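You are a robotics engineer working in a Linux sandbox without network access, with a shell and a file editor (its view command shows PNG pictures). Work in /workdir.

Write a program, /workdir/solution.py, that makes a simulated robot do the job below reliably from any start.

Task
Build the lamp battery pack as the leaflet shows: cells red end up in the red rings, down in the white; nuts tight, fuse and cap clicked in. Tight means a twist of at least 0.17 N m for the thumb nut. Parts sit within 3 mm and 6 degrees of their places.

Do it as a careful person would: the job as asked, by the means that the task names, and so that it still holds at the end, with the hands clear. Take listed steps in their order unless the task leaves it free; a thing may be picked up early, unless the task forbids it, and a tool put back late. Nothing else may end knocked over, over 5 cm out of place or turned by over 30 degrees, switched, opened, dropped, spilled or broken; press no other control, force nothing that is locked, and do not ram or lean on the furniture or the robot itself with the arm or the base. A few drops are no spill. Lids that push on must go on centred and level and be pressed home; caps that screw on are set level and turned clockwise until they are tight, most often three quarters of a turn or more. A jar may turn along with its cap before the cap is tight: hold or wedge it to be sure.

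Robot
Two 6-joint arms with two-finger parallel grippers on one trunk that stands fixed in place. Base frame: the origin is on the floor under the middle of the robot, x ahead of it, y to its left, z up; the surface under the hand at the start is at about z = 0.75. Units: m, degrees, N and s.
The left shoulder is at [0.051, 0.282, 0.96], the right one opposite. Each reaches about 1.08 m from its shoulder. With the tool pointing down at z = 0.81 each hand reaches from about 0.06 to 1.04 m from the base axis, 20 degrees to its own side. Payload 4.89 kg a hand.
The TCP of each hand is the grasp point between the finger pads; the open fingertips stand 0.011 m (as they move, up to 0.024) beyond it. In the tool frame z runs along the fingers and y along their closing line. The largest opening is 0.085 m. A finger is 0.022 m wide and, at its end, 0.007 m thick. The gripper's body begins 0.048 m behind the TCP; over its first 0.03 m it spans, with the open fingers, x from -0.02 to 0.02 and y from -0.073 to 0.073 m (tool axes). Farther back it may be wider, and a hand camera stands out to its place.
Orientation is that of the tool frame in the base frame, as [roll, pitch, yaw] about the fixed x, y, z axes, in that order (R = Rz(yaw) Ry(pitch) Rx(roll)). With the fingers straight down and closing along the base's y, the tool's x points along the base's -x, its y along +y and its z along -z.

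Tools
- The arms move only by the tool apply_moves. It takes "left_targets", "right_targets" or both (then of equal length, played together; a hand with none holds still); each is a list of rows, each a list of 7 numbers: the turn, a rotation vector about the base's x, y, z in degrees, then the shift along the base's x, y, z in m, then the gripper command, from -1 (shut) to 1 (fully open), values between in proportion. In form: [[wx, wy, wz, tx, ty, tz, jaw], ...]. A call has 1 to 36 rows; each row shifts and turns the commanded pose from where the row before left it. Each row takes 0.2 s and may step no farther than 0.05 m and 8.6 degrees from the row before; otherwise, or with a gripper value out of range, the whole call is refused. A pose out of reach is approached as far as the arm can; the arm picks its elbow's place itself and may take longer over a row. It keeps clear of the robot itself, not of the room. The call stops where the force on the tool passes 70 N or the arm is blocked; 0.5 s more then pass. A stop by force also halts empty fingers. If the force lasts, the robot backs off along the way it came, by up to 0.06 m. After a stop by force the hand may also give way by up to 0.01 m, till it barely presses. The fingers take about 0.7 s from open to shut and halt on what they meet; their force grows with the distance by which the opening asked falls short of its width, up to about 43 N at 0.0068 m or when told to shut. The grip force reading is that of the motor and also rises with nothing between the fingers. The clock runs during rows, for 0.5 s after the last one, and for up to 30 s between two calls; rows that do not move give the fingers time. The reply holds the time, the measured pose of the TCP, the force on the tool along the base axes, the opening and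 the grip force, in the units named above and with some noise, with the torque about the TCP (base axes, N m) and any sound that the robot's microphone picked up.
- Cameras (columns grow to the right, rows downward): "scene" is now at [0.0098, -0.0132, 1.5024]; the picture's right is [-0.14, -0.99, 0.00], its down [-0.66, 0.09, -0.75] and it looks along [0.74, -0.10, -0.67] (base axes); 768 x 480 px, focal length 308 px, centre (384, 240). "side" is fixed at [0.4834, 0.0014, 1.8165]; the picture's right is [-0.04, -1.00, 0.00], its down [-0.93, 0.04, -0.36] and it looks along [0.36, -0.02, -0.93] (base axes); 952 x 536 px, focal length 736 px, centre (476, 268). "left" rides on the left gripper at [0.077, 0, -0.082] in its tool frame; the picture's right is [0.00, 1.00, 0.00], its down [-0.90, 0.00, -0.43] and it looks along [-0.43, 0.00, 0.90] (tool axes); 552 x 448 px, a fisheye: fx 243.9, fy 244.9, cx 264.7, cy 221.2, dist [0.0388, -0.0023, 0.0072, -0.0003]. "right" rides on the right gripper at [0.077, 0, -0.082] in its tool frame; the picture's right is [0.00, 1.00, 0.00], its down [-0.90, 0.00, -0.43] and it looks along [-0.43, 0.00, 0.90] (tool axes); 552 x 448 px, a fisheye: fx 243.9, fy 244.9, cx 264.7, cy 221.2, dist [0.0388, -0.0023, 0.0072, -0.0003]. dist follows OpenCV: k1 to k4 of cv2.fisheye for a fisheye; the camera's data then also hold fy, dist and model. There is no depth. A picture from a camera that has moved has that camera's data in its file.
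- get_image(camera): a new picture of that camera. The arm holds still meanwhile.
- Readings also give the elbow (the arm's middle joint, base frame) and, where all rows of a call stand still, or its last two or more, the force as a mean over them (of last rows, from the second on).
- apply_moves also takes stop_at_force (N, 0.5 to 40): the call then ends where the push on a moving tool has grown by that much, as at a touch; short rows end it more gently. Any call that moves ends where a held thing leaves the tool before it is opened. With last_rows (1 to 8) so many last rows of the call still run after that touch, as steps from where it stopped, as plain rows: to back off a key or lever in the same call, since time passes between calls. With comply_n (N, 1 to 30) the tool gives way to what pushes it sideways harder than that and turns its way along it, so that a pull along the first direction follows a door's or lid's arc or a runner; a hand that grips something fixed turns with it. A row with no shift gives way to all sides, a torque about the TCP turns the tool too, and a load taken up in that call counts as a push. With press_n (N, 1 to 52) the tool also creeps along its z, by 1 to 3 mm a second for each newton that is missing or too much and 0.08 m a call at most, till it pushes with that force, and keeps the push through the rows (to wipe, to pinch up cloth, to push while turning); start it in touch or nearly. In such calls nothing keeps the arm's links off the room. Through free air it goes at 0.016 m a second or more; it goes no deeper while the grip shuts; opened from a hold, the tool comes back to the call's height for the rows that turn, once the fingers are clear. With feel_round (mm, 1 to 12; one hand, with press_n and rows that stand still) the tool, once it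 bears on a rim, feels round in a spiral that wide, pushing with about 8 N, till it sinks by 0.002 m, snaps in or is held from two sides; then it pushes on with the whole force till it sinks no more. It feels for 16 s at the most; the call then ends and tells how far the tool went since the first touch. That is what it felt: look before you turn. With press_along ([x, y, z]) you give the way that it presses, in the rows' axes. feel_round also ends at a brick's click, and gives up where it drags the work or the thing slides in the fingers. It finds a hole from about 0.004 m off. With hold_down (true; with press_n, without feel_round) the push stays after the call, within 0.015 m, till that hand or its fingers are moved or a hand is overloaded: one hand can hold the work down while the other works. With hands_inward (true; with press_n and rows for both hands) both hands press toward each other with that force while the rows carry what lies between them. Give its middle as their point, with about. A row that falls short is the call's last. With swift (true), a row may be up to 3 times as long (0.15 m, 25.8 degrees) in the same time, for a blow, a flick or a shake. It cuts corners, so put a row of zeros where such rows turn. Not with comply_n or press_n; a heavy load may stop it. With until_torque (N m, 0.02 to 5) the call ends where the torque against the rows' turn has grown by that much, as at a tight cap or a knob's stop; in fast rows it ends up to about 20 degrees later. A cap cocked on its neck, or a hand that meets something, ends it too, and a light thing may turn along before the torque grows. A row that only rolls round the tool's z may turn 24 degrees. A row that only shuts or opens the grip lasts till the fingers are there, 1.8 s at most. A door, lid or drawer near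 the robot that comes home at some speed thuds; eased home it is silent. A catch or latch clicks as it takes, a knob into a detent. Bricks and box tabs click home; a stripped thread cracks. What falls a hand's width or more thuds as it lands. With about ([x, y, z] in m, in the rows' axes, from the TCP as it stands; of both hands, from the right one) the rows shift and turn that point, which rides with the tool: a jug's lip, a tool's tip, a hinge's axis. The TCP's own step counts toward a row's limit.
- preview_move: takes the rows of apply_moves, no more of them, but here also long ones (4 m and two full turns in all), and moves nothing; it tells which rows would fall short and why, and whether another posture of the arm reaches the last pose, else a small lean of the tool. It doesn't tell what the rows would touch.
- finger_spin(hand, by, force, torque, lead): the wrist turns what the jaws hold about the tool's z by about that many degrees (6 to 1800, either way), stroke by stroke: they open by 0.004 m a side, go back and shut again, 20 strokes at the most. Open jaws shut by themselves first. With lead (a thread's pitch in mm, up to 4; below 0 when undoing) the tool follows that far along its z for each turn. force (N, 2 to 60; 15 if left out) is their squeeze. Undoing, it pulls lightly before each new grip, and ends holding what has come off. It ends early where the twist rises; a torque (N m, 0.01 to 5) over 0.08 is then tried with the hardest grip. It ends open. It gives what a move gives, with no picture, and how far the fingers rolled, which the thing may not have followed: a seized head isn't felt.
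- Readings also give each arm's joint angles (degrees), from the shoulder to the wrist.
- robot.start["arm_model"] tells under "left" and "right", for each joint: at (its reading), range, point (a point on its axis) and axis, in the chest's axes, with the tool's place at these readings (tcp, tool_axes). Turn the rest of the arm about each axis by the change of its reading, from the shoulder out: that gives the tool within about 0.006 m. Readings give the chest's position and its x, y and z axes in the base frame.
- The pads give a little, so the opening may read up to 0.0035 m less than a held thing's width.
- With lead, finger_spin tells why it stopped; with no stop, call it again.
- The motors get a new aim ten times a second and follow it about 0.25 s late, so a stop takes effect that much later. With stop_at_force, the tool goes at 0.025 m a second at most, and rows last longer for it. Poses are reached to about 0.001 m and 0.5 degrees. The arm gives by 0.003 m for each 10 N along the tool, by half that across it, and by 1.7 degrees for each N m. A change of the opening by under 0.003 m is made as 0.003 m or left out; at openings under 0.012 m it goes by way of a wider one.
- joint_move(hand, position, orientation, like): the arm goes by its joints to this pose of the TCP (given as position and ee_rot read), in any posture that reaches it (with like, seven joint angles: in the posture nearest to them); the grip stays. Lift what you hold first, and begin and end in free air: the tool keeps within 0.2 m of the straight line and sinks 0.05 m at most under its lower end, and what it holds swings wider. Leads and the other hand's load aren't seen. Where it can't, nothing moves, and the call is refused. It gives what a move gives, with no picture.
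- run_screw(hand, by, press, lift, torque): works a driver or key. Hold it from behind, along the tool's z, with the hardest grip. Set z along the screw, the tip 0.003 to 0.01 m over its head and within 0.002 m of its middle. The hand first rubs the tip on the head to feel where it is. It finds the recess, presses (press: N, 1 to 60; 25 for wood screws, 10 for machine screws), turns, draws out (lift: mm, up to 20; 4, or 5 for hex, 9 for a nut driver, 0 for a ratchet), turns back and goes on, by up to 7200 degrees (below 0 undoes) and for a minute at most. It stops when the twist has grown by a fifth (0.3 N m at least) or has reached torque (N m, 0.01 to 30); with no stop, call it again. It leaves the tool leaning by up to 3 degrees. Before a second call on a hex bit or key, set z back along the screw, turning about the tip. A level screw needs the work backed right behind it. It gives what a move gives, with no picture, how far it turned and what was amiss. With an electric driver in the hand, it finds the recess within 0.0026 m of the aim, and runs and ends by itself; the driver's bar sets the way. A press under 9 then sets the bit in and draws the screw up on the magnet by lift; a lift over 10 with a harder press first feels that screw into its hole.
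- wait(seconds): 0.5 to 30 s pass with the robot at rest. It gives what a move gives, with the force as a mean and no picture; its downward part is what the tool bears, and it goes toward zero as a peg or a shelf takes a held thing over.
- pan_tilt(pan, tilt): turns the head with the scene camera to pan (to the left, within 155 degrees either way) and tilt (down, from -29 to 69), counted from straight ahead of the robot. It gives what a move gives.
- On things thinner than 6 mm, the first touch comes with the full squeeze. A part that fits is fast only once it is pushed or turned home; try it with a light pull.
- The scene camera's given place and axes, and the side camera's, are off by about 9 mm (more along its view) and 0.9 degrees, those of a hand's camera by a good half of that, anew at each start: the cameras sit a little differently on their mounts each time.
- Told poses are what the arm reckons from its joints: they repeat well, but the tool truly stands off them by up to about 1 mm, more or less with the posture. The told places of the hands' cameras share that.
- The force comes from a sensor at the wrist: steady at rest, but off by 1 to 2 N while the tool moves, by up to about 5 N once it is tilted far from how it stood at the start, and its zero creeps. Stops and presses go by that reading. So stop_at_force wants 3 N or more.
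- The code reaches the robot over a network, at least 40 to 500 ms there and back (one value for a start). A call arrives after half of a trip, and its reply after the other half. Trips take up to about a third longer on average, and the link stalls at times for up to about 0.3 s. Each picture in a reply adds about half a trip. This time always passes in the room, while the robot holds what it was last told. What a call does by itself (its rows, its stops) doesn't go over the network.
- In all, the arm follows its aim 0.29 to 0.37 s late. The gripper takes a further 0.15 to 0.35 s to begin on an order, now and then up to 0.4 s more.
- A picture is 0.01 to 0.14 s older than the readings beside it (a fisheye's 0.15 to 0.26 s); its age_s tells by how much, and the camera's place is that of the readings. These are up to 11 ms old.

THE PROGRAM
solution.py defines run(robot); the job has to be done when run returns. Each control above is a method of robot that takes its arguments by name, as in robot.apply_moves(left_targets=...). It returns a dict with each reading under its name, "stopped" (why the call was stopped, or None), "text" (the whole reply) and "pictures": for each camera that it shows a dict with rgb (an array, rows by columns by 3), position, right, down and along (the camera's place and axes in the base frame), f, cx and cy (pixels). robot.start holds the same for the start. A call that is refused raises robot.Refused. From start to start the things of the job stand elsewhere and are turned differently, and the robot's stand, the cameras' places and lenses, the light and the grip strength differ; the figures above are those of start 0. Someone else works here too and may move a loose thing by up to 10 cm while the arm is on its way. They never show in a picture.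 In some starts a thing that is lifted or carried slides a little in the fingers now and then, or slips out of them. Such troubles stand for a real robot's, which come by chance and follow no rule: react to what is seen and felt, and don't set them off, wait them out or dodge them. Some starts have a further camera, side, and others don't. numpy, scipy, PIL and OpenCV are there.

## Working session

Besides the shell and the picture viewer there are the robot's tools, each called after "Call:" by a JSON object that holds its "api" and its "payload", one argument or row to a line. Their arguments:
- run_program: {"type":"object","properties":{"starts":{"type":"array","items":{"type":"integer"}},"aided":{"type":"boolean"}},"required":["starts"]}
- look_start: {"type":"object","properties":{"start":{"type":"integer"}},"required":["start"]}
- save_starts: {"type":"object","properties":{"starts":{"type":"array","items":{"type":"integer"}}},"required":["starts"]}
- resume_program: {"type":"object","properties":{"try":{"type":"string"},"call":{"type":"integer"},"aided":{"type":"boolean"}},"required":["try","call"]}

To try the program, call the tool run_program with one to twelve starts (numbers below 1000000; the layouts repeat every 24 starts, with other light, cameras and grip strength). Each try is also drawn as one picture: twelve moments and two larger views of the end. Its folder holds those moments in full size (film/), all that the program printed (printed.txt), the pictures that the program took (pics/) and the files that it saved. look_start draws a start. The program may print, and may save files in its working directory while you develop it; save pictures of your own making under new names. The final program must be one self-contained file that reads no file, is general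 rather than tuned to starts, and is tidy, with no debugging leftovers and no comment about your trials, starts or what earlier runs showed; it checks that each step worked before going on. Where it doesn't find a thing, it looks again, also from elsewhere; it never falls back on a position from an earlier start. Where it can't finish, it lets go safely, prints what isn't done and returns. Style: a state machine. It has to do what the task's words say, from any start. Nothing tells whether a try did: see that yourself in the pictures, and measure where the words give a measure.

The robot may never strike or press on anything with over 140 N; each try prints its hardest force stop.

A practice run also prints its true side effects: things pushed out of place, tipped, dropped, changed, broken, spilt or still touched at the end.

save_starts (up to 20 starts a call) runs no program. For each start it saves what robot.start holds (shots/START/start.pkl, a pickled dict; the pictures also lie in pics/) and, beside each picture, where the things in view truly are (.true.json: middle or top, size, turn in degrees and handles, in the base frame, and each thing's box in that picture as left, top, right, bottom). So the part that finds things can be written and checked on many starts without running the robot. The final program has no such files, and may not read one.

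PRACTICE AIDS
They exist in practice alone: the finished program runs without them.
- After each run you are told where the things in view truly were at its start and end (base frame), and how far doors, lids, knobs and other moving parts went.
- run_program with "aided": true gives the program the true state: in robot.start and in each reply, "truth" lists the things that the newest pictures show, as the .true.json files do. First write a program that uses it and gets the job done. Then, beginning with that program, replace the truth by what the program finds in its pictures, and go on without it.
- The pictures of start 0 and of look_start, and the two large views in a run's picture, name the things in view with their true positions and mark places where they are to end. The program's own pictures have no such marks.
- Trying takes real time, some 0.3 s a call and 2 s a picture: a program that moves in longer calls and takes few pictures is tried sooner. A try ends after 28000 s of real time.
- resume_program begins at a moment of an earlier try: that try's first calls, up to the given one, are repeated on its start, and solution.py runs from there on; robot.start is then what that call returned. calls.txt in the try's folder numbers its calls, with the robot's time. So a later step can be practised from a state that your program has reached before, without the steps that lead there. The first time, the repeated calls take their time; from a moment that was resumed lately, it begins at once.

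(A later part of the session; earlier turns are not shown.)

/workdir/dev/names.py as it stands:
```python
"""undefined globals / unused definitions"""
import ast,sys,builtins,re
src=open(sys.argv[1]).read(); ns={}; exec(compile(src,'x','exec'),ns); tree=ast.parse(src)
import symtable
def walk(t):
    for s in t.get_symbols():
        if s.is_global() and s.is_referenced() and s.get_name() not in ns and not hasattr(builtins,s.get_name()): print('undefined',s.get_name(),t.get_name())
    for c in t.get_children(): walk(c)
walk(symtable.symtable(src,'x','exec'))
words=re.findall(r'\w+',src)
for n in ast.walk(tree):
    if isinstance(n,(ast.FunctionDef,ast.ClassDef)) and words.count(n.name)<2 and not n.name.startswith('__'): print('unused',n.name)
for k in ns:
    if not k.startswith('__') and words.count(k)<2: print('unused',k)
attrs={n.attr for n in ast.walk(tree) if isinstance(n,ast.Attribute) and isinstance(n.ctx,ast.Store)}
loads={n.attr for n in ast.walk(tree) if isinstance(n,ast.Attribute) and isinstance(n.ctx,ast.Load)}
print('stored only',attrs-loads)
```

```bash
cd /workdir && cat src/10_geometry.py src/20_kit.py dev/tail.py
```

```text
"""Builds the lamp battery pack with two arms and their hand cameras.

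The hand cameras are calibrated on the holder's rings and every loose part is found
in their pictures. A state machine then takes the parts in the leaflet's order: it
plans a transfer (straight to the seat, or by way of a resting place where the part
is stood up or passed to the other hand), picks, checks the grip, places and verifies.
Lengths are in metres, angles in degrees, forces in newtons.
"""
import functools
import itertools
import math
from dataclasses import dataclass

import cv2
import numpy as np
from scipy import ndimage
from scipy.optimize import least_squares
from scipy.spatial.transform import Rotation

# --------------------------------------------------------------------------- geometry

MM = 0.001
EX, EY, EZ = np.eye(3)


def cross(a, b):
    return np.array([a[1] * b[2] - a[2] * b[1], a[2] * b[0] - a[0] * b[2], a[0] * b[1] - a[1] * b[0]])


def unit(v):
    v = np.asarray(v, float)
    return v / (np.linalg.norm(v, axis=-1, keepdims=True) + 1e-12)


def turn(axis, degrees):
    return cv2.Rodrigues(np.asarray(axis, float) * math.radians(degrees))[0]


def pose(position=(0, 0, 0), rotation=None):
    T = np.identity(4)
    T[:3, 3] = position
    if rotation is not None:
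        T[:3, :3] = rotation
    return T


def inverse(T):
    return pose(-T[:3, :3].T @ T[:3, 3], T[:3, :3].T)


def transform(T, points):
    return np.asarray(points, float) @ T[:3, :3].T + T[:3, 3]


def shifted(T, offset):
    return pose(T[:3, 3] + offset, T[:3, :3])


def angle_between(a, b):
    return math.degrees(math.acos(np.clip(unit(a) @ unit(b), -1, 1)))


def heading(v):
    return math.degrees(math.atan2(v[1], v[0]))


def level(degrees):
    """The level unit vector with this heading."""
    return turn(EZ, degrees) @ EX


def swing(a, b):
    """The shortest rotation that takes the unit vector a to the unit vector b; they must not be opposite."""
    skew = np.outer(b, a) - np.outer(a, b)
    return np.identity(3) + skew + skew @ skew / (1 + a @ b)


def rotation_vector(R):
    return np.degrees(Rotation.from_matrix(R).as_rotvec())


def mismatch(A, B):
    """The distance and the angle between two poses."""
    return np.linalg.norm(A[:3, 3] - B[:3, 3]), np.linalg.norm(rotation_vector(A[:3, :3] @ B[:3, :3].T))


@dataclass
class Solid:
    """A box or an upright cylinder in its own frame T, in one colour."""
    T: np.ndarray
    half: np.ndarray
    round: bool = False
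    paint: str = ""

    def bounds(self):
        reach = np.abs(self.T[:3, :3]) @ self.half
        return np.array([self.T[:3, 3] - reach, self.T[:3, 3] + reach])

    def moved(self, T):
        return Solid(T @ self.T, self.half, self.round, self.paint)

    def turned(self, axis, degrees):
        return self.moved(pose(rotation=turn(axis, degrees)))

    def grown(self, by):
        return Solid(self.T, np.maximum(self.half + by, 1e-6), self.round, self.paint)

    def distance(self, points):
        """Signed distance of points from the surface."""
        x, y, z = np.abs(self.T[:3, :3].T @ (points - self.T[:3, 3]).T)
        gaps = [np.hypot(x, y) - self.half[0]] if self.round else [x - self.half[0], y - self.half[1]]
        gaps = np.array(gaps + [z - self.half[2]])
        return np.sqrt((np.maximum(gaps, 0) ** 2).sum(0)) + np.minimum(gaps.max(0), 0)

    def hit(self, origin, rays):
        """How far unit rays from one origin go before they enter; infinite for a miss."""
        o = (origin - self.T[:3, 3]) @ self.T[:3, :3]
        d = self.T[:3, :3].T @ rays.T + 1e-12
        middle, spread = -o[:, None] / d, self.half[:, None] / np.abs(d)
        if self.round:
            square = d[0] ** 2 + d[1] ** 2
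            middle[:2] = -(o[:2] @ d[:2]) / square
            spread[:2] = np.sqrt(np.maximum(middle[0] ** 2 - (o[:2] @ o[:2] - self.half[0] ** 2) / square, 0))
        near, far = (middle - spread).max(0), (middle + spread).min(0)
        return np.where((near < far) & (near > 0), near, np.inf)

    def skin(self, spacing):
        """Points spread over the surface."""
        ticks = [np.linspace(-h, h, int(math.ceil(2 * h / spacing)) + 1) for h in self.half]
        if self.round:
            count = max(8, int(2 * math.pi * self.half[0] / spacing))
            rim = [level(a) * self.half[0] for a in np.arange(count) * 360 / count]
            points = np.array([p + z * EZ for z in ticks[2] for p in rim])
        else:
            points = np.array(list(itertools.product(*ticks)))
            points = points[(np.abs(points) >= self.half - 1e-9).any(1)]
        return transform(self.T, points)

    def outline(self, eye, spacing):
        """Points on the edges, and on a cylinder's limbs as seen from the eye, with their directions."""
        ticks = [np.arange(-n, n + 1) * h / (n + 0.7) for h, n in zip(self.half, (self.half // spacing).astype(int))]
        ends = (self.half[2], -self.half[2]) if self.half[2] > 0.1 * MM else (self.half[2],)
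        lines = []
        if self.round:
            angles = np.linspace(0, 2 * math.pi, max(12, int(2 * math.pi * self.half[0] / spacing)), endpoint=False)
            out = np.stack([np.cos(angles), np.sin(angles), 0 * angles], 1)
            lines += [(out * self.half[0] + z * EZ, np.cross(EZ, out)) for z in ends]
            seen_from = transform(inverse(self.T), eye)
            aside = math.degrees(math.acos(min(1, self.half[0] / (math.hypot(*seen_from[:2]) + 1e-9))))
            corners = [level(heading(seen_from) + a) * self.half[0] for a in (aside, -aside)]
        else:
            corners = [self.half * (a, b, 0) for a in (1, -1) for b in (1, -1)]
            for z, sign, (k, along) in itertools.product(ends, (1, -1), ((0, EX), (1, EY))):
                lines.append((np.outer(ticks[k], along) + sign * self.half * (EX + EY - along) + z * EZ, along))
        if len(ends) == 2:
            lines += [(np.outer(ticks[2], EZ) + corner, EZ) for corner in corners]
        points = np.concatenate([p for p, _ in lines])
        tangents = np.concatenate([np.broadcast_to(t, p.shape) for p, t in lines])
        return transform(self.T, points), tangents @ self.T[:3, :3].T


def box(x, y, z, paint=""):
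    """A box from its three spans in millimetres; a single number is a centred size."""
    spans = np.array([(-s / 2, s / 2) if np.isscalar(s) else sorted(s) for s in (x, y, z)]) * MM
    return Solid(pose(spans.mean(1)), (spans[:, 1] - spans[:, 0]) / 2, False, paint)


def rod(diameter, z, paint="", at=(0, 0)):
    """An upright cylinder, in millimetres."""
    solid = box(diameter, diameter, z, paint).moved(pose((at[0] * MM, at[1] * MM, 0)))
    solid.round = True
    return solid


def clearance(points, solids, least=0.05):
    """The least distance from any of the points to any of the solids, up to a limit."""
    bounds = np.array([solid.bounds for solid in solids])
    gaps = np.maximum(bounds[:, 0] - points.max(0), points.min(0) - bounds[:, 1]).max(1)
    for k in np.argsort(gaps):
        if gaps[k] >= max(least, 0):
            break
        least = min(least, solids[k].distance(points).min())
    return least


def cast(solids, origin, rays):
    """For each unit ray the distance to the first solid it meets, and that solid's index (-1 for none)."""
    shape, rays = rays.shape[:-1], rays.reshape(-1, 3)
    depth, index = np.full(len(rays), np.inf), np.full(len(rays), -1)
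    ways = np.array([solid.T[:3, 3] for solid in solids]) - origin
    passing = (ways ** 2).sum(1) - np.array([solid.half @ solid.half for solid in solids])
    close = ways @ rays.T > np.where(passing > 0, np.sqrt(np.abs(passing)), -np.inf)[:, None]
    for k in np.flatnonzero(close.any(1)):
        near = np.flatnonzero(close[k])
        hit = solids[k].hit(origin, rays[near])
        first = hit < depth[near]
        depth[near[first]], index[near[first]] = hit[first], k
    return depth.reshape(shape), index.reshape(shape)


# --------------------------------------------------------------------------- the kit
# The jig's frame lies in the middle of the holder's top face: x across the holder,
# y along it towards the circuit board's slot, z up. Shapes are given in millimetres.

TABLE_HEIGHT = 0.75
TABLE_LEVEL, BOARD_LEVEL = -38 * MM, -26 * MM
RINGS = [(x, y, "red" if y in (36, -12) else "white") for x in (21, -21) for y in (36, 12, -12, -36)]
STUDS = (60, -60)

FIXTURES = [
    box((-430, 400), 1220, (-80, -38)),                         # table
    box(330, 820, (-38, -26)),                                  # board
    box((440, 600), 3000, (-700, 1500)),                        # wall
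    box(104, 116, (-26, -18)), box(52, 212, (-26, -18)),        # holder's rails
    box((-2, 92), (168, 352), (-26, -8)),                       # cell tray
    box((-121, -59), (192, 208), (-26, -10)),                   # circuit board's stand
    box((-104.5, -75.5), (281.5, 298.5), (-26, -12)),           # fuse's stand
    box((-103.5, -76.5), (346.5, 373.5), (-26, -10)),           # cap's stand
    box((-115, -65), (-280, -160), (-26, -16)),                 # contact plate's stand
    *(rod(5, (-26, -16), at=(x, -325)) for x in (-70, -120))]   # nut pegs

UPRIGHT, INVERTED, LYING, SIDEWAYS = np.eye(3), turn(EX, 180), turn(EX, 90), turn(EY, 90)
HALF_TURNS, ALL_TURNS = ([turn(EZ, yaw) for yaw in range(0, 360, step)] for step in (180, 15))


@dataclass(eq=False)
class Kind:
    """A sort of part. It is known by its first solid; z is up as it is fitted."""
    name: str
    solids: list
    count: int = 1
    symmetry: list = ()     # the rotations that leave it as it is
    handles: list = ()      # the solids by which it is pinched, across their own y
    rests: tuple = ()       # the attitudes in which it may be put down
    topples: bool = True

    def __post_init__(self):
        self.main = self.solids[0]
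        self.handles = self.handles or [self.main]
        self.radius = max(np.linalg.norm(np.abs(s.T[:3, 3]) + s.half) for s in self.solids)
        self.spacing = np.clip(self.radius / 15, 1.5 * MM, 4 * MM)
        self.skin = np.concatenate([s.skin(max(6 * MM, self.radius / 10)) for s in self.solids])


HOLDER = Kind("holder", [
    box(76.4, 184, (-14, 0)), box(82, 190, (-26, -14)),
    *(rod(24.2, (0, 0.02), paint, (x, y)) for x, y, paint in RINGS),
    *(rod(19.2, (0, 0.04), "black", (x, y)) for x, y, _ in RINGS),
    box(49, (78.8, 81.2), (0, 0.04), "black"), box(15, (-81.6, -78.4), (0, 0.04), "black"),
    *(rod(6, (0, 79), at=(0, y)) for y in STUDS)])
LEAFLET = Kind("leaflet", [
    box((0, 0.2), 420, (5, 302), "white").turned(EY, 30),
    box((0.2, 20), 420, (5, 302)).turned(EY, 30)])
CELL = Kind("cell", [
    rod(18, (-32, 20.2), "teal"), rod(18, (20.2, 31.2), "red"),
    rod(7.4, (31.2, 32.5), "steel"), rod(14.6, (-32.5, -32), "steel")],
    count=8, symmetry=ALL_TURNS, handles=[rod(18, (-32, 31))], rests=(UPRIGHT, INVERTED, LYING))
CIRCUIT = Kind("circuit board", [box(48, 1.6, 56, "green")], symmetry=HALF_TURNS)
FUSE = Kind("fuse", [
    box(19, 6, 15, "gold"), *(box(x, 2.4, (-15.5, -7.5), "steel") for x in ((2, 7), (-7, -2)))],
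    symmetry=HALF_TURNS, rests=(LYING,),
    handles=[box(6, 19, 15).turned(EZ, 90), box(14, (-15.5, 7.5), 2.4).turned(EX, 90)])
PLATE = Kind("contact plate", [
    box(14, 28, (0, 12), "knob"), box(66, 138, (-3, 0), "white"), *(rod(7.4, (0, 0.02), "black", (0, y)) for y in STUDS)],
    symmetry=HALF_TURNS, rests=(UPRIGHT,), topples=False, handles=[box(28, 14, (0, 12)).turned(EZ, 90)])
COVER = Kind("cover", [
    box(82, 190, 80, "orange"), rod(25, (40, 56), "black"), *(rod(7, (40, 40.02), "black", (0, y)) for y in STUDS)],
    symmetry=HALF_TURNS, rests=(UPRIGHT,), topples=False, handles=[rod(25, (40, 56)).turned(EZ, yaw) for yaw in range(0, 180, 15)])
NUT = Kind("thumb nut", [rod(23.5, 12.4, "gold"), rod(20, 13, "gold"), rod(7.6, 13.04, "black")],
           count=2, symmetry=ALL_TURNS + [R @ INVERTED for R in ALL_TURNS], rests=(UPRIGHT,))
CAP = Kind("socket cap", [rod(22, (-3.6, 2.8), "red"), rod(19, 8, "red"), rod(11, (-14, -4), "red")],
           symmetry=ALL_TURNS, rests=(INVERTED, turn(EX, 60)))
KINDS = (COVER, PLATE, CELL, CIRCUIT, CAP, FUSE, NUT)
SNAPPING = (FUSE, CAP)
TALLEST = 82 * MM   # the level that no loose part and no stud rises above


@dataclass(eq=False)
class Part:
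    kind: Kind
    T: np.ndarray

    @property
    def position(self):
        return self.T[:3, 3]

    @property
    def axis(self):
        return self.T[:3, 2]

    def solids(self):
        return [s.moved(self.T) for s in self.kind.solids]

    def skin(self):
        return transform(self.T, self.kind.skin)

    def equivalents(self):
        """All the poses that put the part where it is."""
        T = self.T
        if self.kind.main.round:
            across = unit(cross(EZ, self.axis) if abs(self.axis[2]) < 0.99 else cross(self.axis, EX))
            T = pose(self.position, np.stack([cross(across, self.axis), across, self.axis], 1))
        return [T @ pose(rotation=R) for R in self.kind.symmetry]

    def nearest(self, T):
        """Of all the poses that put the part where it is, the one that is turned least from T."""
        return max(self.equivalents(), key=lambda S: np.trace(S[:3, :3].T @ T[:3, :3]))

    def levelled(self):
        """The nearest pose in which the part stands or lies flat."""
        R = self.T[:3, :3]
        ups = [EZ, -EZ] + ([unit(R[2] * (1, 1, 0))] if self.kind.main.round else [EX, -EX, EY, -EY])
        return pose(self.position, swing(R @ max(ups, key=lambda up: R[2] @ up), EZ) @ R)

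    @property
    def lean(self):
        return mismatch(self.T, self.levelled())[1]


class Seat:
    """A part's place on the holder or on the cover, given in millimetres."""

    def __init__(self, kind, place, lead, rim, rise, engaged=3, short=0, base=HOLDER, attitude=UPRIGHT):
        self.kind, self.base, self.home = kind, base, pose(np.array(place) * MM, attitude)
        self.lead = lead * MM       # how far above home the part meets its hole
        self.rim = rim * MM         # the level of the surface round that hole
        self.rise = rise * MM       # how far above home the part is clear of its neighbours
        self.engaged = engaged * MM     # how near home it has to come to count as being in
        self.short = short * MM     # how far above home it is let go, to sink or be screwed down
        self.part = None
        self.fast = kind not in (*SNAPPING, NUT)

    @property
    def done(self):
        return self.part is not None and self.fast


def leaflet_steps():
    """The seats, step by step as the leaflet has them."""
    cells = [[Seat(CELL, (x, y, 12.5), 20, 0, 70, attitude=attitude) for x, y, paint in RINGS if paint == colour]
             for colour, attitude in (("red", UPRIGHT), ("white", INVERTED))]
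    return [*cells,
            [Seat(CIRCUIT, (0, 80, 8), 20, 0, 38, engaged=8, short=4)],
            [Seat(FUSE, (0, -80, 7.5), 8, 0, 25, engaged=5)],
            [Seat(PLATE, (0, 0, 48), 34, 45, 50)],
            [Seat(COVER, (0, 0, 26), 16, 0, 105)],
            [Seat(NUT, (0, y, 72.5), 13, 66, 42, engaged=9, short=6) for y in STUDS],
            [Seat(CAP, (0, 0, 60), 10, 82, 32, engaged=6, base=COVER)]]


# ---------------- development hooks (not part of the final program)
import os, pickle, time, traceback, re
_KN={k.name:k for k in KINDS+(HOLDER,)}
_TN={CELL:'battery cell',CIRCUIT:'circuit board',PLATE:'contact plate',COVER:'pack cover',FUSE:'plug fuse',NUT:'thumb nut',CAP:'socket cap',HOLDER:'cell holder'}
_MAXSB,_MAXT=5,2000
class _D: quiet=False; sb=0; t0=0; n=0; job=None; state=''; t=0; y0=None; truth=[]; log=None
np.set_printoptions(precision=1,suppress=True,linewidth=200)
def _w(*a): print(*a,file=_D.log,flush=True)
def _mid(p):
    k=p.kind.skin; return transform(p.T,(k.min(0)+k.max(0))/2)
def _err(p):
    L=[t for t in _D.truth if t['name']==_TN[p.kind]]
    if not L or _D.y0 is None: return ''
    c=[np.array(t['centre'])-[0.84,_D.y0,0.788] for t in L]; k=int(np.argmin([np.linalg.norm(x-_mid(p)) for x in c]))
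    return f"err {(_mid(p)-c[k])*1e3} truetilt {L[k]['tilt']} yaw {L[k]['yaw']}"
def _snap(J):
    return dict(hands=[(h.side,h.jig,h.mount,h.grey,h.asked,None if h.load is None else J.loose.index(h.load),h.grip) for h in J.hands],holder=J.holder.T,loose=[(p.kind.name,p.T) for p in J.loose],
      seats=[None if s.part is None else s.part.T for s in J.seats],fast=[s.fast for s in J.seats],backdrop=[(s.T,s.half,s.round,s.paint) for s in J.backdrop],state=_D.state,n=_D.n,y0=_D.y0,
      part=J.loose.index(J.transfer.part) if J.transfer and J.transfer.part in J.loose else None)
def _restore(J,S):
    J.holder.T=S['holder']; J.loose=[Part(_KN[n],T) for n,T in S['loose']]; J.backdrop=[Solid(*b) for b in S['backdrop']]; J.uncalibrated=[]
    for h,(_,jig,mount,grey,asked,load,grip) in zip(J.hands,S['hands']):
        h.jig,h.mount,h.grey,h.asked,h.grip=jig,mount,grey,asked,grip; h.load=None if load is None else J.loose[load]
    for s,T in zip(J.seats,S['seats']): s.part=None if T is None else Part(s.kind,T)
    for s,f in zip(J.seats,S.get('fast',[])): s.fast=f
_call=Link.call
def _logged(self,control,**k):
    _D.n+=1
    try: r=_call(self,control,**k)
    except Setback as e: _w(_D.n,control,'REFUSED',e); raise
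    if r.get('truth') is not None and control=='get_image': _D.truth=r['truth']
    if control=='get_image': _D.pic=r['pictures'][k['camera']]; return r
    _D.t=r.get('time_s',_D.t); side=k.get('hand') or [x for x in k if x.endswith('_targets')][0][:-8]; h=[h for h in _D.job.hands if h.side==side][0]
    opts={a.replace('stop_at_force','sf'):b for a,b in k.items() if not a.endswith('_targets') and a!='press_along'}
    if control=='finger_spin': _w('keys',{a:b for a,b in r.items() if not re.match(r'(time_s|left_|right_|chest|head|elbow|truth|text|pictures)',a)},'torque',h.reading('torque'))
    extra=[re.sub(r'stopped in row (\d+) \(\w+ hand\): the force on the tool changed.*',r'TOUCH \1',l).replace(' tool went since the first touch','').replace('; the commanded pose is now the measured one','')[:150] for l in r['text'].split('\n') if not re.match(r"(time_s|left_|right_|chest|head|elbow|truth)",l) and l.strip() and "joints allow" not in l]
    _w(f"  {_D.n} t{_D.t:.0f} {side[0]} rows{len(k.get(side+'_targets',[]))}",opts or '',h.T[:3,3]*1e3,'F',np.array(h.reading('wrist_force')),f"w{h.opening*1e3:.1f}",extra or '')
    return r
Link.call=_logged
_look=Hand.look
def _looked(self):
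    v=_look(self); pic=dict(_D.pic); pic['rgb']=cv2.imencode('.png',pic['rgb'])[1]
    pickle.dump(dict(pic=pic,told=v.tool,w=v.opening,cam=self.side,snap=_snap(_D.job),truth=_D.truth),open(f'v{_D.n:04d}.pkl','wb')); _w(f'  {_D.n} look'); return v
Hand.look=_looked
_fit=fit
def fit(part,*a,**k):
    T=part.T; m=_fit(part,*a,**k)
    if _D.state not in('survey','search','calibrate') and not _D.quiet: _w(f'      fit {part.kind.name} met {m:.2f}',part.position*1e3,'moved',(part.position-T[:3,3])*1e3,rotation_vector(part.T[:3,:3]@T[:3,:3].T),_err(part))
    return m
_track=track
def track(part,view,others,*a,**k):
    _D.quiet=True; T=_track(part,view,others,*a,**k); _D.quiet=False; q=Part(part.kind,T)
    _w(f'      track {part.kind.name} sup {support(part,view,others)}>{support(q,view,others)}',q.position*1e3,'moved',(q.position-part.position)*1e3,rotation_vector(T[:3,:3]@part.T[:3,:3].T),_err(q)); return T
def _wrap(name):
    f=getattr(Job,name)
    def g(self):
        _D.state=name; t=time.process_time()
        if name=='choose': pickle.dump(_snap(self),open(f's{_D.n:04d}.pkl','wb'))
        _w(f'== {name} at call {_D.n} t{_D.t:.0f}')
        try: nxt=f(self)
        except Setback as e:
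            _w('!! SETBACK',e); _D.sb+=1
            if _D.sb>_MAXSB: raise RuntimeError('dev: too many setbacks')
            raise
        if _D.t-_D.t0>_MAXT: raise RuntimeError('dev: too long')
        if name=='choose' and nxt.__name__=='approach':
            t=self.transfer; _w(f'   PLAN {t.part.kind.name} {t.hand.side}',t.start[:3,3]*1e3,'->',t.goal[:3,3]*1e3,'seat' if self.seat else 'rest',f'cost {t.cost:.1f} tilts',[round(angle_between((T@t.hold)[:3,2],-EZ)) for T in (t.start,t.goal)],'camera',round(heading((t.goal@t.hold)[:3,0])),'hold',t.hold[:3,3]*1e3)
        if name in('survey','search'): _w('   missing',[k.name for k in self.missing])
        return nxt
    g.__name__=name; setattr(Job,name,g)
for _n in 'calibrate survey search choose approach grasp carry set_down insert release press tighten verify recover finish stow inspect'.split():
    if hasattr(Job,_n): _wrap(_n)
def run(robot):
    _D.log=open('dev.log','w'); J=_D.job=Job(robot)
    P=[t for t in robot.start.get('truth',[]) if t['name']=='contact plate']
    if P: _D.y0=P[0]['centre'][1]+0.22
    if robot.start['time_s']>5:
        S=pickle.load(open(open('/workdir/dev/resume.txt').read().strip(),'rb')); _restore(J,S); _D.n=S['n']; _D.t=_D.t0=robot.start['time_s']; _D.y0=S['y0']; Job.calibrate=Job.choose
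    try: J.run()
    except Exception: _w(traceback.format_exc()); print(traceback.format_exc()[-300:])
    _w('cpu',time.process_time())
```

```bash
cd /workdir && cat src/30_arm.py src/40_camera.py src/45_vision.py
```

```text
# --------------------------------------------------------------------------- the arms

SIDES = {"left": 1, "right": -1}
SHOULDER = np.array([0.06, 0.42, 0.0])   # left arm's base in the chest's frame
UPPER_ARM, FOREARM, WRIST_ASIDE, WRIST_AHEAD, TOOL_LENGTH = 0.425, 0.392, 0.134, 0.1, 0.242
JOINT_LOW = np.array([-165, -90, 12, -60, 25, -171])
JOINT_HIGH = np.array([165, 108, 158, 265, 155, 171])
FULL_OPENING = 0.085
PAD_HALF_WIDTH = 0.011
FINGERS_DOWN = np.diag([-1.0, 1.0, -1.0])


def tool_rotation(yaw, tilt=0.0):
    """Fingers down, tilted about their closing line towards the heading yaw."""
    return turn(EZ, yaw) @ turn(EY, -tilt) @ FINGERS_DOWN


def fingertip_reach(opening):
    """How far the fingertips stand beyond the TCP."""
    return math.sqrt(0.0575 ** 2 - (opening / 2 - 0.0057) ** 2) - 0.0333


@functools.lru_cache(None)
def gripper_solids(opening_mm):
    """The fingers, and the body behind them, in the tool's frame."""
    half, tip = opening_mm / 2, fingertip_reach(opening_mm * MM) / MM
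    fingers, body = [], [box(40, 76, (-110, -48)), box((-55, -20), 34, (-125, -78)), rod(82, (-200, -108))]
    for s in (1, -1):
        fingers += [box(22, (s * half, s * (half + 7)), (tip - 38, tip)),
                    box(15, (s * (half + 7), s * (half + 13)), (tip - 42, tip - 7))]
        body.append(box(28, (s * half, s * (half + 35)), (tip - 58, tip - 41)))
        for width, a, b in ((28, (half + 27, tip - 53), (57, -80)), (39, (half + 7, tip - 58), (13, -88))):
            start, end = np.array([0, s * a[0], a[1]]), np.array([0, s * b[0], b[1]])
            link = box(width, 17, (0, np.linalg.norm(end - start)))
            body.append(link.moved(pose(start * MM, swing(EZ, unit(end - start)))))
    return fingers, body


@functools.lru_cache(None)
def gripper_points(opening_mm):
    fingers, body = gripper_solids(opening_mm)
    camera = box((40, 102), 36, (-135, -76))
    return (np.concatenate([s.skin(5.5 * MM) for s in fingers]),
            np.concatenate([s.skin(14 * MM) for s in body + [camera]]))


class Kinematics:
    """Closed-form kinematics of one arm, elbow up; the right arm mirrors the left."""

    def __init__(self, side, chest):
        self.mirror = np.array([1.0, SIDES[side], 1.0])
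        self.base = np.asarray(chest) * self.mirror + SHOULDER

    def joints(self, T):
        """Joint angles for a tool pose; None where the links don't reach."""
        x, z = T[:3, 0] * self.mirror, T[:3, 2] * self.mirror
        wrist = T[:3, 3] * self.mirror - TOOL_LENGTH * z - self.base
        bearing = math.atan2(wrist[1], wrist[0]) + math.asin(min(1, WRIST_ASIDE / math.hypot(*wrist[:2])))
        ahead = np.array([math.cos(bearing), math.sin(bearing), 0])
        aside = np.array([-ahead[1], ahead[0], 0])
        axis = unit(cross(z, aside))
        end = wrist - WRIST_AHEAD * axis
        r, h = end @ ahead, end[2]
        bend = (r * r + h * h - UPPER_ARM ** 2 - FOREARM ** 2) / (2 * UPPER_ARM * FOREARM)
        if abs(bend) > 1:
            return None
        q3 = math.acos(bend)
        q2 = math.atan2(r, h) - math.atan2(FOREARM * math.sin(q3), UPPER_ARM + FOREARM * bend)
        q4 = q2 + q3 - math.atan2(-axis[2], axis @ ahead)
        return np.degrees([-bearing, q2, q3, q4, math.acos(-z @ aside),
                           math.atan2(cross(axis, x) @ z, -axis @ x)])

    def solve(self, T):
        """Joint angles well within their ranges, or None."""
        q = self.joints(T)
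        return q if q is not None and (q > JOINT_LOW).all() and (q < JOINT_HIGH).all() else None

    def forward(self, q):
        """The tool's pose, and points along the middle of the forearm and the wrist."""
        ahead, aside = level(-q[0]), level(90 - q[0])
        elbow = self.base + UPPER_ARM * (turn(aside, q[1]) @ EZ)
        end = elbow + FOREARM * (turn(aside, q[1] + q[2]) @ EZ)
        axis = turn(aside, q[1] + q[2] - q[3]) @ ahead
        knuckle = end - WRIST_ASIDE * aside
        wrist = knuckle + WRIST_AHEAD * axis
        z = turn(axis, q[4]) @ -aside
        x = turn(-z, q[5]) @ -axis
        spine = np.array([(elbow + end) / 2, end, end + 0.03 * aside, (end + knuckle) / 2, knuckle,
                          knuckle - 0.02 * axis, (knuckle + wrist) / 2, wrist, wrist - 0.02 * z]) * self.mirror
        x, z, tcp = x * self.mirror, z * self.mirror, (wrist + TOOL_LENGTH * z) * self.mirror
        return pose(tcp, np.stack([x, cross(z, x), z], 1)), spine


# --------------------------------------------------------------------------- pictures


class Lens:
    """A hand camera's fisheye."""

    def __init__(self, picture):
        self.focal = float(picture["f"]), float(picture["fy"])
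        self.centre = float(picture["cx"]), float(picture["cy"])
        self.size = np.array(picture["rgb"].shape[1::-1])
        self.dist = [float(k) for k in picture["dist"]]
        self.angles = np.linspace(0, 1.5, 300)
        self.radii = self.radius(self.angles)

    def radius(self, angle):
        (k1, k2, k3, k4), square = self.dist, angle * angle
        return angle * (1 + square * (k1 + square * (k2 + square * (k3 + square * k4))))

    def project(self, v):
        x, y, z = v[..., 0], v[..., 1], v[..., 2]
        off = np.sqrt(x * x + y * y) + 1e-12
        scale = self.radius(np.minimum(np.arctan2(off, z), 1.5)) / off
        return np.stack([x * scale * self.focal[0] + self.centre[0], y * scale * self.focal[1] + self.centre[1]], -1)

    def rays(self, pixels):
        flat = (pixels - self.centre) / self.focal
        radius = np.hypot(flat[..., :1], flat[..., 1:]) + 1e-12
        angle = np.interp(radius, self.radii, self.angles)
        return np.concatenate([flat / radius * np.sin(angle), np.cos(angle)], -1)


def sample(image, pixels):
    """The image's values at these pixels, interpolated."""
    flat = pixels.reshape(-1, 2).astype(np.float32)
    grid = np.resize(flat, (len(flat) // 1000 + 1, 1000, 2))
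    values = cv2.remap(image, grid, None, cv2.INTER_LINEAR)
    return values.reshape(-1, *image.shape[2:])[:len(flat)].reshape(*pixels.shape[:-1], *image.shape[2:])


def ramp(value, zero, one):
    return np.clip((value - zero) / (one - zero), 0, 1)


def filled_in(image, width):
    """The image with its dark gaps up to this width filled."""
    return cv2.morphologyEx(image, cv2.MORPH_CLOSE, np.ones((width, width), np.uint8))


HUES = {"red": (-25, 12), "orange": (13, 32), "gold": (30, 68), "green": (72, 145), "teal": (157, 190)}
HOLDER_GREY = np.array([0.96, 1.0, 1.035])


class View:
    """A picture from a hand camera, and the hand's state when it was taken."""

    def __init__(self, hand, picture):
        self.hand, self.lens, self.rgb = hand, Lens(picture), picture["rgb"]
        axes = np.stack([picture[name] for name in ("right", "down", "along")], 1)
        self.told = pose(picture["position"], Rotation.from_matrix(axes).as_matrix())
        self.tool, self.opening = hand.told, hand.opening
        self.settle()

    def settle(self):
        """Takes over the hand's present calibration."""
        self.T = inverse(self.hand.jig) @ self.told @ self.hand.mount
        self.eye, self.back, self.tints = self.T[:3, 3], inverse(self.T), {}

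    @property
    def light(self):
        """The picture in linear light, in which blur doesn't shift an edge."""
        return cv2.LUT(self.rgb, np.linspace(0, 1, 256, dtype=np.float32) ** 2.2)

    def project(self, points):
        back = self.back.astype(points.dtype)
        return self.lens.project(points @ back[:3, :3].T + back[:3, 3])

    def rays(self, pixels):
        return self.lens.rays(pixels) @ self.T[:3, :3].T

    def frames(self, pixels, border=4):
        """Which pixels lie in the picture's lit circle."""
        x, y, lens = pixels[..., 0], pixels[..., 1], self.lens
        return (np.minimum(x, y) > border) & (x < lens.size[0] - 1 - border) & (y < lens.size[1] - 1 - border) \
            & ((x - lens.centre[0]) ** 2 + (y - lens.centre[1]) ** 2 < (1.06 * lens.focal[0] - border) ** 2)

    def gripper(self, grown):
        fingers, body = gripper_solids(round(self.opening / MM))
        tool = inverse(self.hand.jig) @ self.tool
        return [s.moved(tool).grown(grown) for s in fingers] + [s.moved(tool).grown(3 * grown) for s in body]

    def sees(self, points, solids=()):
        """Which points are in the picture, hidden neither by the gripper nor by these solids."""
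        depth, _ = cast([*solids, *self.gripper(2 * MM)], self.eye, unit(points - self.eye))
        return self.frames(self.project(points)) & (depth > np.linalg.norm(points - self.eye, axis=-1) - MM)

    def tint(self, paint):
        """How well each pixel suits a paint, from 0 to 255."""
        if paint not in self.tints:
            colour = cv2.GaussianBlur((self.rgb / self.hand.grey).astype(np.float32), (0, 0), 0.6)
            hue, saturation, value = cv2.split(cv2.cvtColor(colour, cv2.COLOR_RGB2HSV))
            brightest = min(1.9, 250 / self.hand.grey[1])
            if paint in HUES:
                hue = (hue + 60) % 360 - 60
                hue *= 1 - 0.28 * (hue < 70) * ramp(np.float32(self.rgb[..., 0]), 240, 254)   # clipping yellows a red
                low, high = HUES[paint]
                hued = ramp(hue, low - 3, low + 3) * ramp(hue, high + 3, high - 3)
                tint = hued * ramp(saturation, 0.33, 0.53) * ramp(saturation * value, 0.06, 0.14)
                if paint == "gold":   # a lamp's glare whitens all of a face but its rim
                    rim = hued * ramp(colour[..., 1] - colour[..., 2], 0.17 * brightest, 0.3 * brightest)
                    tint = np.maximum(tint, filled_in(rim, 55) * ramp(colour[..., 1], 0.72 * brightest, 0.85 * brightest))
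            elif paint == "black":
                tint = ramp(value, 0.8, 0.35) * ramp(saturation * value, 0.2, 0.1)
            elif paint == "knob":
                tint = ramp(value, 1.1, 0.6) * ramp(filled_in(self.tint("white"), 55) / 255, 0.1, 0.4)
            elif paint == "white":
                tint = ramp(value * (1 - saturation), 0.55 * brightest, brightest)
            else:
                tint = ramp(saturation, 0.2, 0.08) * ramp(value, 0.4, 0.7)
            self.tints[paint] = np.uint8(255 * tint)
        return self.tints[paint]

    def suits(self, paint, pixels):
        return sample(self.tint(paint), pixels) / 255


# --------------------------------------------------------------------------- measuring parts


class Trace:
    """Points on a part's outline, and where one picture shows that outline."""

    def __init__(self, part, view, others, reach):
        self.view = view
        eye = transform(inverse(part.T), view.eye)
        points, tangents = map(np.concatenate, zip(*(s.outline(eye, part.kind.spacing) for s in part.kind.solids)))
        pixels = view.project(transform(part.T, points))
        normals = unit(view.project(transform(part.T, points + 1e-4 * tangents)) - pixels)[:, ::-1] * (1, -1)

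        # An outline point counts where it is in plain sight and has different paints on its two sides.
        own = part.solids()
        solids = own + list(others) + view.gripper(1.2 * MM)
        depth, index = cast(solids, view.eye, view.rays(pixels + normals * np.array([-0.5, 0, 0.5])[:, None, None]))
        distance = np.linalg.norm(points - eye, axis=1)
        paints = np.array([s.paint for s in solids] + [""])[index]
        mine = (index >= 0) & (index < len(own))
        keep = view.frames(pixels, reach + 4) & (depth[1] > distance - 0.5 * MM) & (paints[0] != paints[2]) \
            & (mine[0] | mine[2]) & (mine | (depth > distance - 1.5 * MM)).all(0)
        points, pixels, normals, paints, mine = points[keep], pixels[keep], normals[keep], paints[:, keep], mine[:, keep]

        # The change of paint along the normal gives the edge roughly; the change of colour there gives it finely.
        steps = np.arange(-reach - 1, reach + 1.01, 0.5)
        line = pixels[:, None] + normals[:, None] * steps[:, None]
        lead = np.zeros(line.shape[:2])
        for paint in set(paints.ravel()) - {""}:
            lead += ((paints[0] == paint) * 1.0 - (paints[2] == paint))[:, None] * view.suits(paint, line)
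        fall = lead[:, :-4] - lead[:, 4:]
        best = np.argmax(fall * np.exp(-0.5 * (steps[2:-2] / (1.5 * reach)) ** 2), 1)
        offset, steps = steps[2:-2][best], np.arange(-2.5, 2.51, 0.5)
        greyless = 0.8 * np.isin(paints, list(HUES)).any(0)[:, None]
        picture = view.light
        for _ in range(2):
            light = sample(picture, pixels[:, None] + normals[:, None] * (offset[:, None] + steps)[..., None])
            contrast = light[:, -3:].mean(1) - light[:, :3].mean(1)
            lighter = contrast.mean(1)
            contrast -= greyless * lighter[:, None]
            change = np.einsum("nsc,nc->ns", light[:, 2:] - light[:, :-2], unit(contrast)).clip(0) ** 2 + 1e-12
            offset = offset + change @ steps[1:-1] / change.sum(1)
        found = (fall[np.arange(len(best)), best] > 0.18) & (np.abs(offset) < reach + 1)

        self.expected = len(points)
        self.points, self.normals = points[found], normals[found]
        self.seen = (pixels + normals * offset[:, None])[found]
        self.darkward = -(lighter / (light.mean((1, 2)) + 0.01)).clip(-1, 1)[found]

    def misses(self, T, bloom=0.0):
        """How many pixels the outline of a part at pose T lies off the one seen."""
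        return ((self.view.project(transform(T, self.points)) - self.seen) * self.normals).sum(1) + bloom * self.darkward


def adjust(place, doubt, part, views, others, reaches):
    """Lays a part's outline on the pictures by changing the numbers that place() takes, each within its doubt.

    Returns the share of the outline that is then met.
    """
    x = np.zeros(len(doubt) + 1)
    for reach in reaches:
        traces = [Trace(part, view, others, reach) for view in views]
        slack = 0.4 + 0.15 * reach

        def residuals(x):
            place(x[:-1] * doubt)
            scaled = [(t.misses(part.T, x[-1]) / slack, 0.3 + len(t.points) / 100) for t in traces]
            return np.concatenate([np.sign(r) * np.sqrt(np.log1p(r * r) / share) for r, share in scaled] + [x])

        x = least_squares(residuals, x, diff_step=1e-3, max_nfev=8, method="trf").x
        place(x[:-1] * doubt)
    met = sum((np.abs(t.misses(part.T, x[-1])) < 1).sum() for t in traces)
    return met / max(10, sum(t.expected for t in traces))


def nudged(T, change, axes=UPRIGHT):
    """A pose shifted (first three numbers) and turned (last three) about its own origin."""
    return pose(T[:3, 3] + axes @ change[:3], turn(axes @ change[3:], 1) @ T[:3, :3])


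def fit(part, views, others, shift, lean, reaches=(5, 3, 2), axes=UPRIGHT):
    """Refines a part's pose, which is in doubt by shift (mm) and lean (degrees) along and about the axes."""
    start = part.T

    def place(change):
        part.T = nudged(start, change, axes)
        if part.kind.main.round:
            part.T = pose(part.position, swing(start[:3, 2], part.axis) @ start[:3, :3])

    return adjust(place, np.r_[np.ones(3) * shift * MM, np.ones(3) * lean], part, views, others, reaches)


def support(part, view, others):
    """How many points of a part's outline one picture bears out."""
    return (np.abs(Trace(part, view, others, 2).misses(part.T)) < 0.8).sum()


def track(part, view, others, usual, upset, axes=UPRIGHT):
    """A part's pose in one picture: within its usual doubt, unless one within the wider doubt suits clearly better."""
    near, far = Part(part.kind, part.T), Part(part.kind, part.T)
    fit(near, [view], others, *usual, (3, 2), axes)
    if upset:
        for reaches in ((12, 7), (4, 2)):
            fit(far, [view], others, *upset, reaches, axes)
        if support(far, view, others) > 1.3 * support(near, view, others) + 6:
            return far.T
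    return near.T


# --------------------------------------------------------------------------- the holder and the cameras

RING_CENTRES = np.array([(x, y, 0) for x, y, _ in RINGS]) * MM
RING_MATCH = 0.36


def spot_rings(view, span, yaws):
    """The best match of the holder's rings near the jig's origin: its score and the rings' middles."""
    xs, ys = (np.arange(-s, s, MM) for s in span)
    plane = np.stack(np.meshgrid(xs, ys, [0.0], indexing="ij"), -1)[:, :, 0]
    picture = sample(view.rgb, view.project(plane)).astype(np.float32)
    maps = {"red": np.maximum(picture[..., 0] - picture[..., 1], 0), "white": picture.min(2)}
    patch = np.stack(np.meshgrid(np.arange(-42, 43), np.arange(-58, 59), indexing="ij"), -1) * MM
    best = (-2, None)
    for yaw, scale in itertools.product(yaws, (0.94, 0.97, 1, 1.03, 1.06)):
        centres = RING_CENTRES @ turn(EZ, yaw).T * scale
        score = 0
        for paint, image in maps.items():
            rings = centres[[p == paint for _, _, p in RINGS], :2]
            radius = np.linalg.norm(patch[:, :, None] - rings, axis=-1).min(-1) / scale
            score += cv2.matchTemplate(image, np.float32(ramp(np.abs(radius - 10.8 * MM), 2 * MM, MM)), cv2.TM_CCOEFF_NORMED) / 2
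        i, j = np.unravel_index(score.argmax(), score.shape)
        if score[i, j] > best[0]:
            best = (score[i, j], centres + plane[i + 42, j + 58])
    return best


def find_holder(view):
    """Sets the hand's jig frame roughly, from one picture."""
    score, centres = spot_rings(view, (0.25, 0.4), range(-20, 21, 5))
    if score > RING_MATCH:
        yaw = heading(centres[:4].mean(0) - centres[4:].mean(0))
        view.hand.jig = view.hand.jig @ pose(centres.mean(0), turn(EZ, yaw))
        view.settle()
    return score > RING_MATCH


def calibrate(hand, views):
    """Finds the camera's mount, the jig's frame and the holder's grey from pictures of the empty holder."""
    def setter():
        mount, jig = hand.mount, hand.jig

        def place(change):
            hand.mount = mount @ nudged(pose(), change[:6])
            hand.jig = jig @ nudged(pose(), np.r_[change[6:9], 0, 0, change[9]])
            for view in views:
                view.settle()
        return place

    matches = [(view, *spot_rings(view, (0.08, 0.09), (-4, 0, 4))) for view in views]
    pixels = [(view, view.project(centres)) for view, score, centres in matches if score > RING_MATCH]
    if len(pixels) < 4:
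        return False
    doubt, place = np.array([0.01] * 3 + [1] * 3 + [0.02, 0.02, 0.05 * MM, 5]), setter()

    def residuals(x):
        place(x * doubt)
        return np.concatenate([(view.project(RING_CENTRES) - seen).ravel() for view, seen in pixels] + [x])

    x = least_squares(residuals, np.zeros(10), loss="soft_l1").x
    bare = np.array(list(itertools.product((-30, -15, 15, 30), (-70, -55, 55, 70), (0,)))) * MM
    hand.grey = np.median(np.concatenate([sample(v.rgb, v.project(bare))[v.sees(bare)] for v in views]), 0) / HOLDER_GREY
    place(x * doubt)
    return adjust(setter(), doubt, Part(HOLDER, pose()), views, FIXTURES, (3, 2, 1.5)) > 0.6
```

```bash
cd /workdir && cat src/47_find.py; python3 dev/names.py dev/lib.py; ls runs; cat dev/resume.txt
```

```text
# --------------------------------------------------------------------------- finding parts

VOXEL = 4 * MM
WHOLE_TABLE = (np.array([-0.42, -0.6, TABLE_LEVEL + 3 * MM]), np.array([0.32, 0.6, 0.085]))
WEIGHTS = {"black": 0.6, "white": 0.15, "steel": 0.6, "": 0.0}


def evidence(part, views, others):
    """How much of the pictures a part explains: a sum over its pixels, and the share of its main paint that is met."""
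    own, total, met = part.solids(), 0.0, []
    for view in views:
        hull = view.project(transform(part.T, part.kind.skin))
        low, high = hull.min(0), hull.max(0)
        step = max(1.0, (high - low).max() / 40)
        pixels = np.mgrid[low[0]:high[0]:step, low[1]:high[1]:step].reshape(2, -1).T
        pixels = pixels[view.frames(pixels)]
        if len(pixels):
            index = cast(own + list(others) + view.gripper(2 * MM), view.eye, view.rays(pixels))[1]
            for k, solid in enumerate(own):
                suits = view.suits(solid.paint, pixels[index == k])
                total += WEIGHTS.get(solid.paint, 1.0) * (2 * suits - 1).sum() * step ** 2
                if k == 0 and len(suits) > 12:
                    met.append(suits.mean())
    return total, np.mean(met or 0)


def climb(score, positions, rotations, shift, lean, rounds=5, brood=360):
    """The pose with the best score, by random steps that shrink from round to round."""
    random = np.random.default_rng(0)
    for scale in 0.6 ** np.arange(rounds):
        parents = np.arange(brood) % len(positions)
        fresh = (np.arange(brood) >= len(positions))[:, None] * scale
        positions = positions[parents] + random.normal(size=(brood, 3)) * shift * fresh
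        rotations = Rotation.from_rotvec(random.normal(size=(brood, 3)) * lean * fresh, True).as_matrix() @ rotations[parents]
        best = np.argsort(-score(positions, rotations))[:12]
        positions, rotations = positions[best], rotations[best]
    return pose(positions[0], rotations[0])


def scattered(cloud, positions, rotations):
    """A cloud of points at each of many poses."""
    return cloud @ rotations.transpose(0, 2, 1) + positions[:, None]


def guesses(kind, centre, views):
    """Poses that fill a kind's paint about a point: standing and lying, flat and askew, either way up."""
    main = kind.main
    cloud = Solid(pose(), main.half, main.round).skin(main.half.max() / 2.5)
    shift = main.half.max() / 4 * np.array([1, 1, 0.6])
    ground = BOARD_LEVEL if (np.abs(centre[:2]) < FIXTURES[1].half[:2] - kind.radius).all() else TABLE_LEVEL

    def score(positions, rotations):
        points = scattered(cloud, positions, rotations).astype(np.float32)
        sunk = np.maximum(ground - points[..., 2].min(1), 0)
        return np.mean([view.suits(main.paint, view.project(points)).mean(1) for view in views], 0) - 30 * sunk

    for attitude in (UPRIGHT, LYING, SIDEWAYS)[:1 + kind.topples * (2 - main.round)]:
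        rotations = np.array([turn(EZ, yaw) @ attitude for yaw in range(0, 180, 15)])
        poses = [climb(score, np.tile(centre, (12, 1)), rotations, shift, (0, 0, 10))]
        if kind.topples:
            poses.append(climb(score, poses[0][None, :3, 3], poses[0][None, :3, :3], shift / 3, 20))
        if kind is FUSE:   # its body is nearly square
            poses.append(pose(poses[0][:3, 3], turn(EZ, 90) @ poses[0][:3, :3]))
        for T, flip in itertools.product(poses, (UPRIGHT, INVERTED)[:1 + kind.topples]):
            yield Part(kind, T @ pose(rotation=flip) @ inverse(main.T))


def refit(part, views, others, shift):
    """Fits a resting part, which counts as flat unless leaning suits the pictures clearly better."""
    flat, askew = Part(part.kind, part.levelled()), Part(part.kind, part.T)
    met = fit(flat, views, others, shift, (0.3, 0.3, 2 * shift)) if part.lean < 20 else 0.0
    part.T = flat.T if part.lean < 20 else part.T
    if met < 0.9:
        leaning = [fit(askew, views, others, shift, 15, reaches) for reaches in ((6, 4), (4, 3, 2))][-1]
        if leaning > met + 0.07:
            part.T, met = askew.T, leaning
    return met


def identify(kinds, centre, views, others):
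    """The part that best accounts for a patch of paint about a point, or None."""
    views = sorted((v for v in views if v.sees(centre[None], others)[0]), key=lambda v: np.linalg.norm(v.eye - centre))[:7]
    verdicts = []
    for kind in kinds if len(views) > 1 else ():
        weighed = [(*evidence(part, views, others), part) for part in guesses(kind, centre, views)]
        parts = [part for _, painted, part in sorted(weighed, key=lambda entry: -entry[0]) if painted > 0.25]
        flat, askew = [p for p in parts if p.lean < 1], [p for p in parts if p.lean >= 1]
        for part in flat[:2 if kind.main.round else 4] + askew[:2]:
            outlined = fit(part, views, others, 6, (0.3, 0.3, 12) if part in flat else 15)
            total, painted = evidence(part, views, others)
            sunk = clearance(part.skin(), FIXTURES[:2]) < -4 * MM or clearance(part.position[None], others) < 0
            if painted * outlined > 0.2 and outlined > 0.35 and total > 0 and not sunk:
                verdicts.append((total * outlined * (1 if part in flat else 0.85) * (1 + 0.03 * part.axis[2]), part))
    if not verdicts:
        return None
    part = max(verdicts, key=lambda verdict: verdict[0])[1]
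    return part if refit(part, views, others, 4) > 0.42 else None


def discover(wanted, views, others, region=WHOLE_TABLE):
    """Finds loose parts in a region. Wanted is a list of kinds, one entry for each part that is looked for."""
    wanted, others, found = list(wanted), list(others), []
    voxels = np.mgrid[tuple(slice(a, b, VOXEL) for a, b in zip(*region))].astype(np.float32)
    shape, voxels = voxels.shape[1:], voxels.reshape(3, -1).T
    paints = list(dict.fromkeys(kind.main.paint for kind in KINDS if kind in wanted))
    votes, framed = np.zeros((len(paints), len(voxels)), np.float32), np.zeros(len(voxels), np.float32)
    for view in views:
        near = np.flatnonzero(np.linalg.norm(voxels - view.eye, axis=1) < 0.45)
        pixels = view.project(voxels[near])
        inside = view.frames(pixels)
        near, (columns, rows) = near[inside], pixels[inside].round().astype(int).T
        framed[near] += 1
        for tally, paint in zip(votes, paints):
            tally[near] += view.tint(paint)[rows, columns] / 255

    for tally, paint in zip(votes, paints):
        likely = np.flatnonzero(tally > np.maximum(1.5, 0.3 * framed))
        likely = likely[np.min([s.distance(voxels[likely]) for s in others], 0) > (5 * MM if paint == "knob" else MM)]
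        if not len(likely):
            continue
        seen = np.array([view.sees(voxels[likely], others) for view in views])
        suits = np.array([view.suits(paint, view.project(voxels[likely])) for view in views])
        filled = np.zeros(len(voxels), np.float32)
        filled[likely] = ramp((suits * seen).sum(0) / (seen.sum(0) + 1), 0.35, 0.85)
        failures = 0
        while failures < 6 and (kinds := [k for k in KINDS if k in wanted and k.main.paint == paint]):
            size = min(kind.main.half.max() for kind in kinds)
            dense = ndimage.gaussian_filter(filled.reshape(shape), 0.4 * size / VOXEL, mode="constant").ravel()
            if filled.max() < 0.2:
                break
            centre = voxels[dense.argmax()].astype(float)
            part = identify(kinds, centre, views, others)
            spent = np.linalg.norm(voxels[likely] - centre, axis=1) < (0.5 if part else 1.3) * size
            if part:
                spent |= np.min([s.distance(voxels[likely]) for s in part.solids()], 0) < 2 * VOXEL
                wanted.remove(part.kind)
                others += part.solids()
                found.append(part)
            failures += part is None
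            filled[likely[spent]] = 0
    return found


def find_leaflet(views, others):
    """The leaflet that leans behind the board, known by its white lower margin over the table; or None."""
    face = LEAFLET.main.T[:3, :3]
    along, up = np.linspace(-0.2, 0.2, 21), np.linspace(0.015, 0.075, 5)
    inner, outer = (np.array([(0, y, 5 * MM + inset) for y in along] + [(0, s * (0.21 - inset), z) for s in (1, -1) for z in up]) @ face.T
                    for inset in (4 * MM, -5 * MM))
    views = [view for view in views if view.eye[0] > -0.12]

    def score(positions, rotations):
        total = 0
        for view, (cloud, sign) in itertools.product(views, ((inner, 1), (outer, -1))):
            pixels = view.project(scattered(cloud, positions, rotations))
            total += sign * (view.suits("white", pixels) * view.frames(pixels)).sum(1)
        return total

    grid = np.array(list(itertools.product(np.arange(0.17, 0.26, 0.012), np.arange(-0.3, 0.3, 0.012), [TABLE_LEVEL])))
    leaflet = Part(LEAFLET, climb(score, grid, np.tile(UPRIGHT, (len(grid), 1, 1)), (0.01, 0.01, 0), (0, 0, 5), 6, 600))
    outlined = fit(leaflet, views, others, (5, 5, 1), (0.1, 3, 2), (8, 5, 3))
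    return leaflet if outlined > 0.25 else None


undefined x top
undefined y top
undefined yaw top
undefined R top
stored only set()
003_start0
004_start0
004_start1
004_start2
005_start2
005_start38
008_start0
008_start1
008_start2
009_start12
009_start15
009_start17
009_start19
009_start21
009_start23
009_start28
009_start3
009_start38
009_start59
009_start72
009_start9
010_start0
010_start2
011_start0
011_start2
012_start2
/workdir/runs/010_start2/s0328.pkl
```

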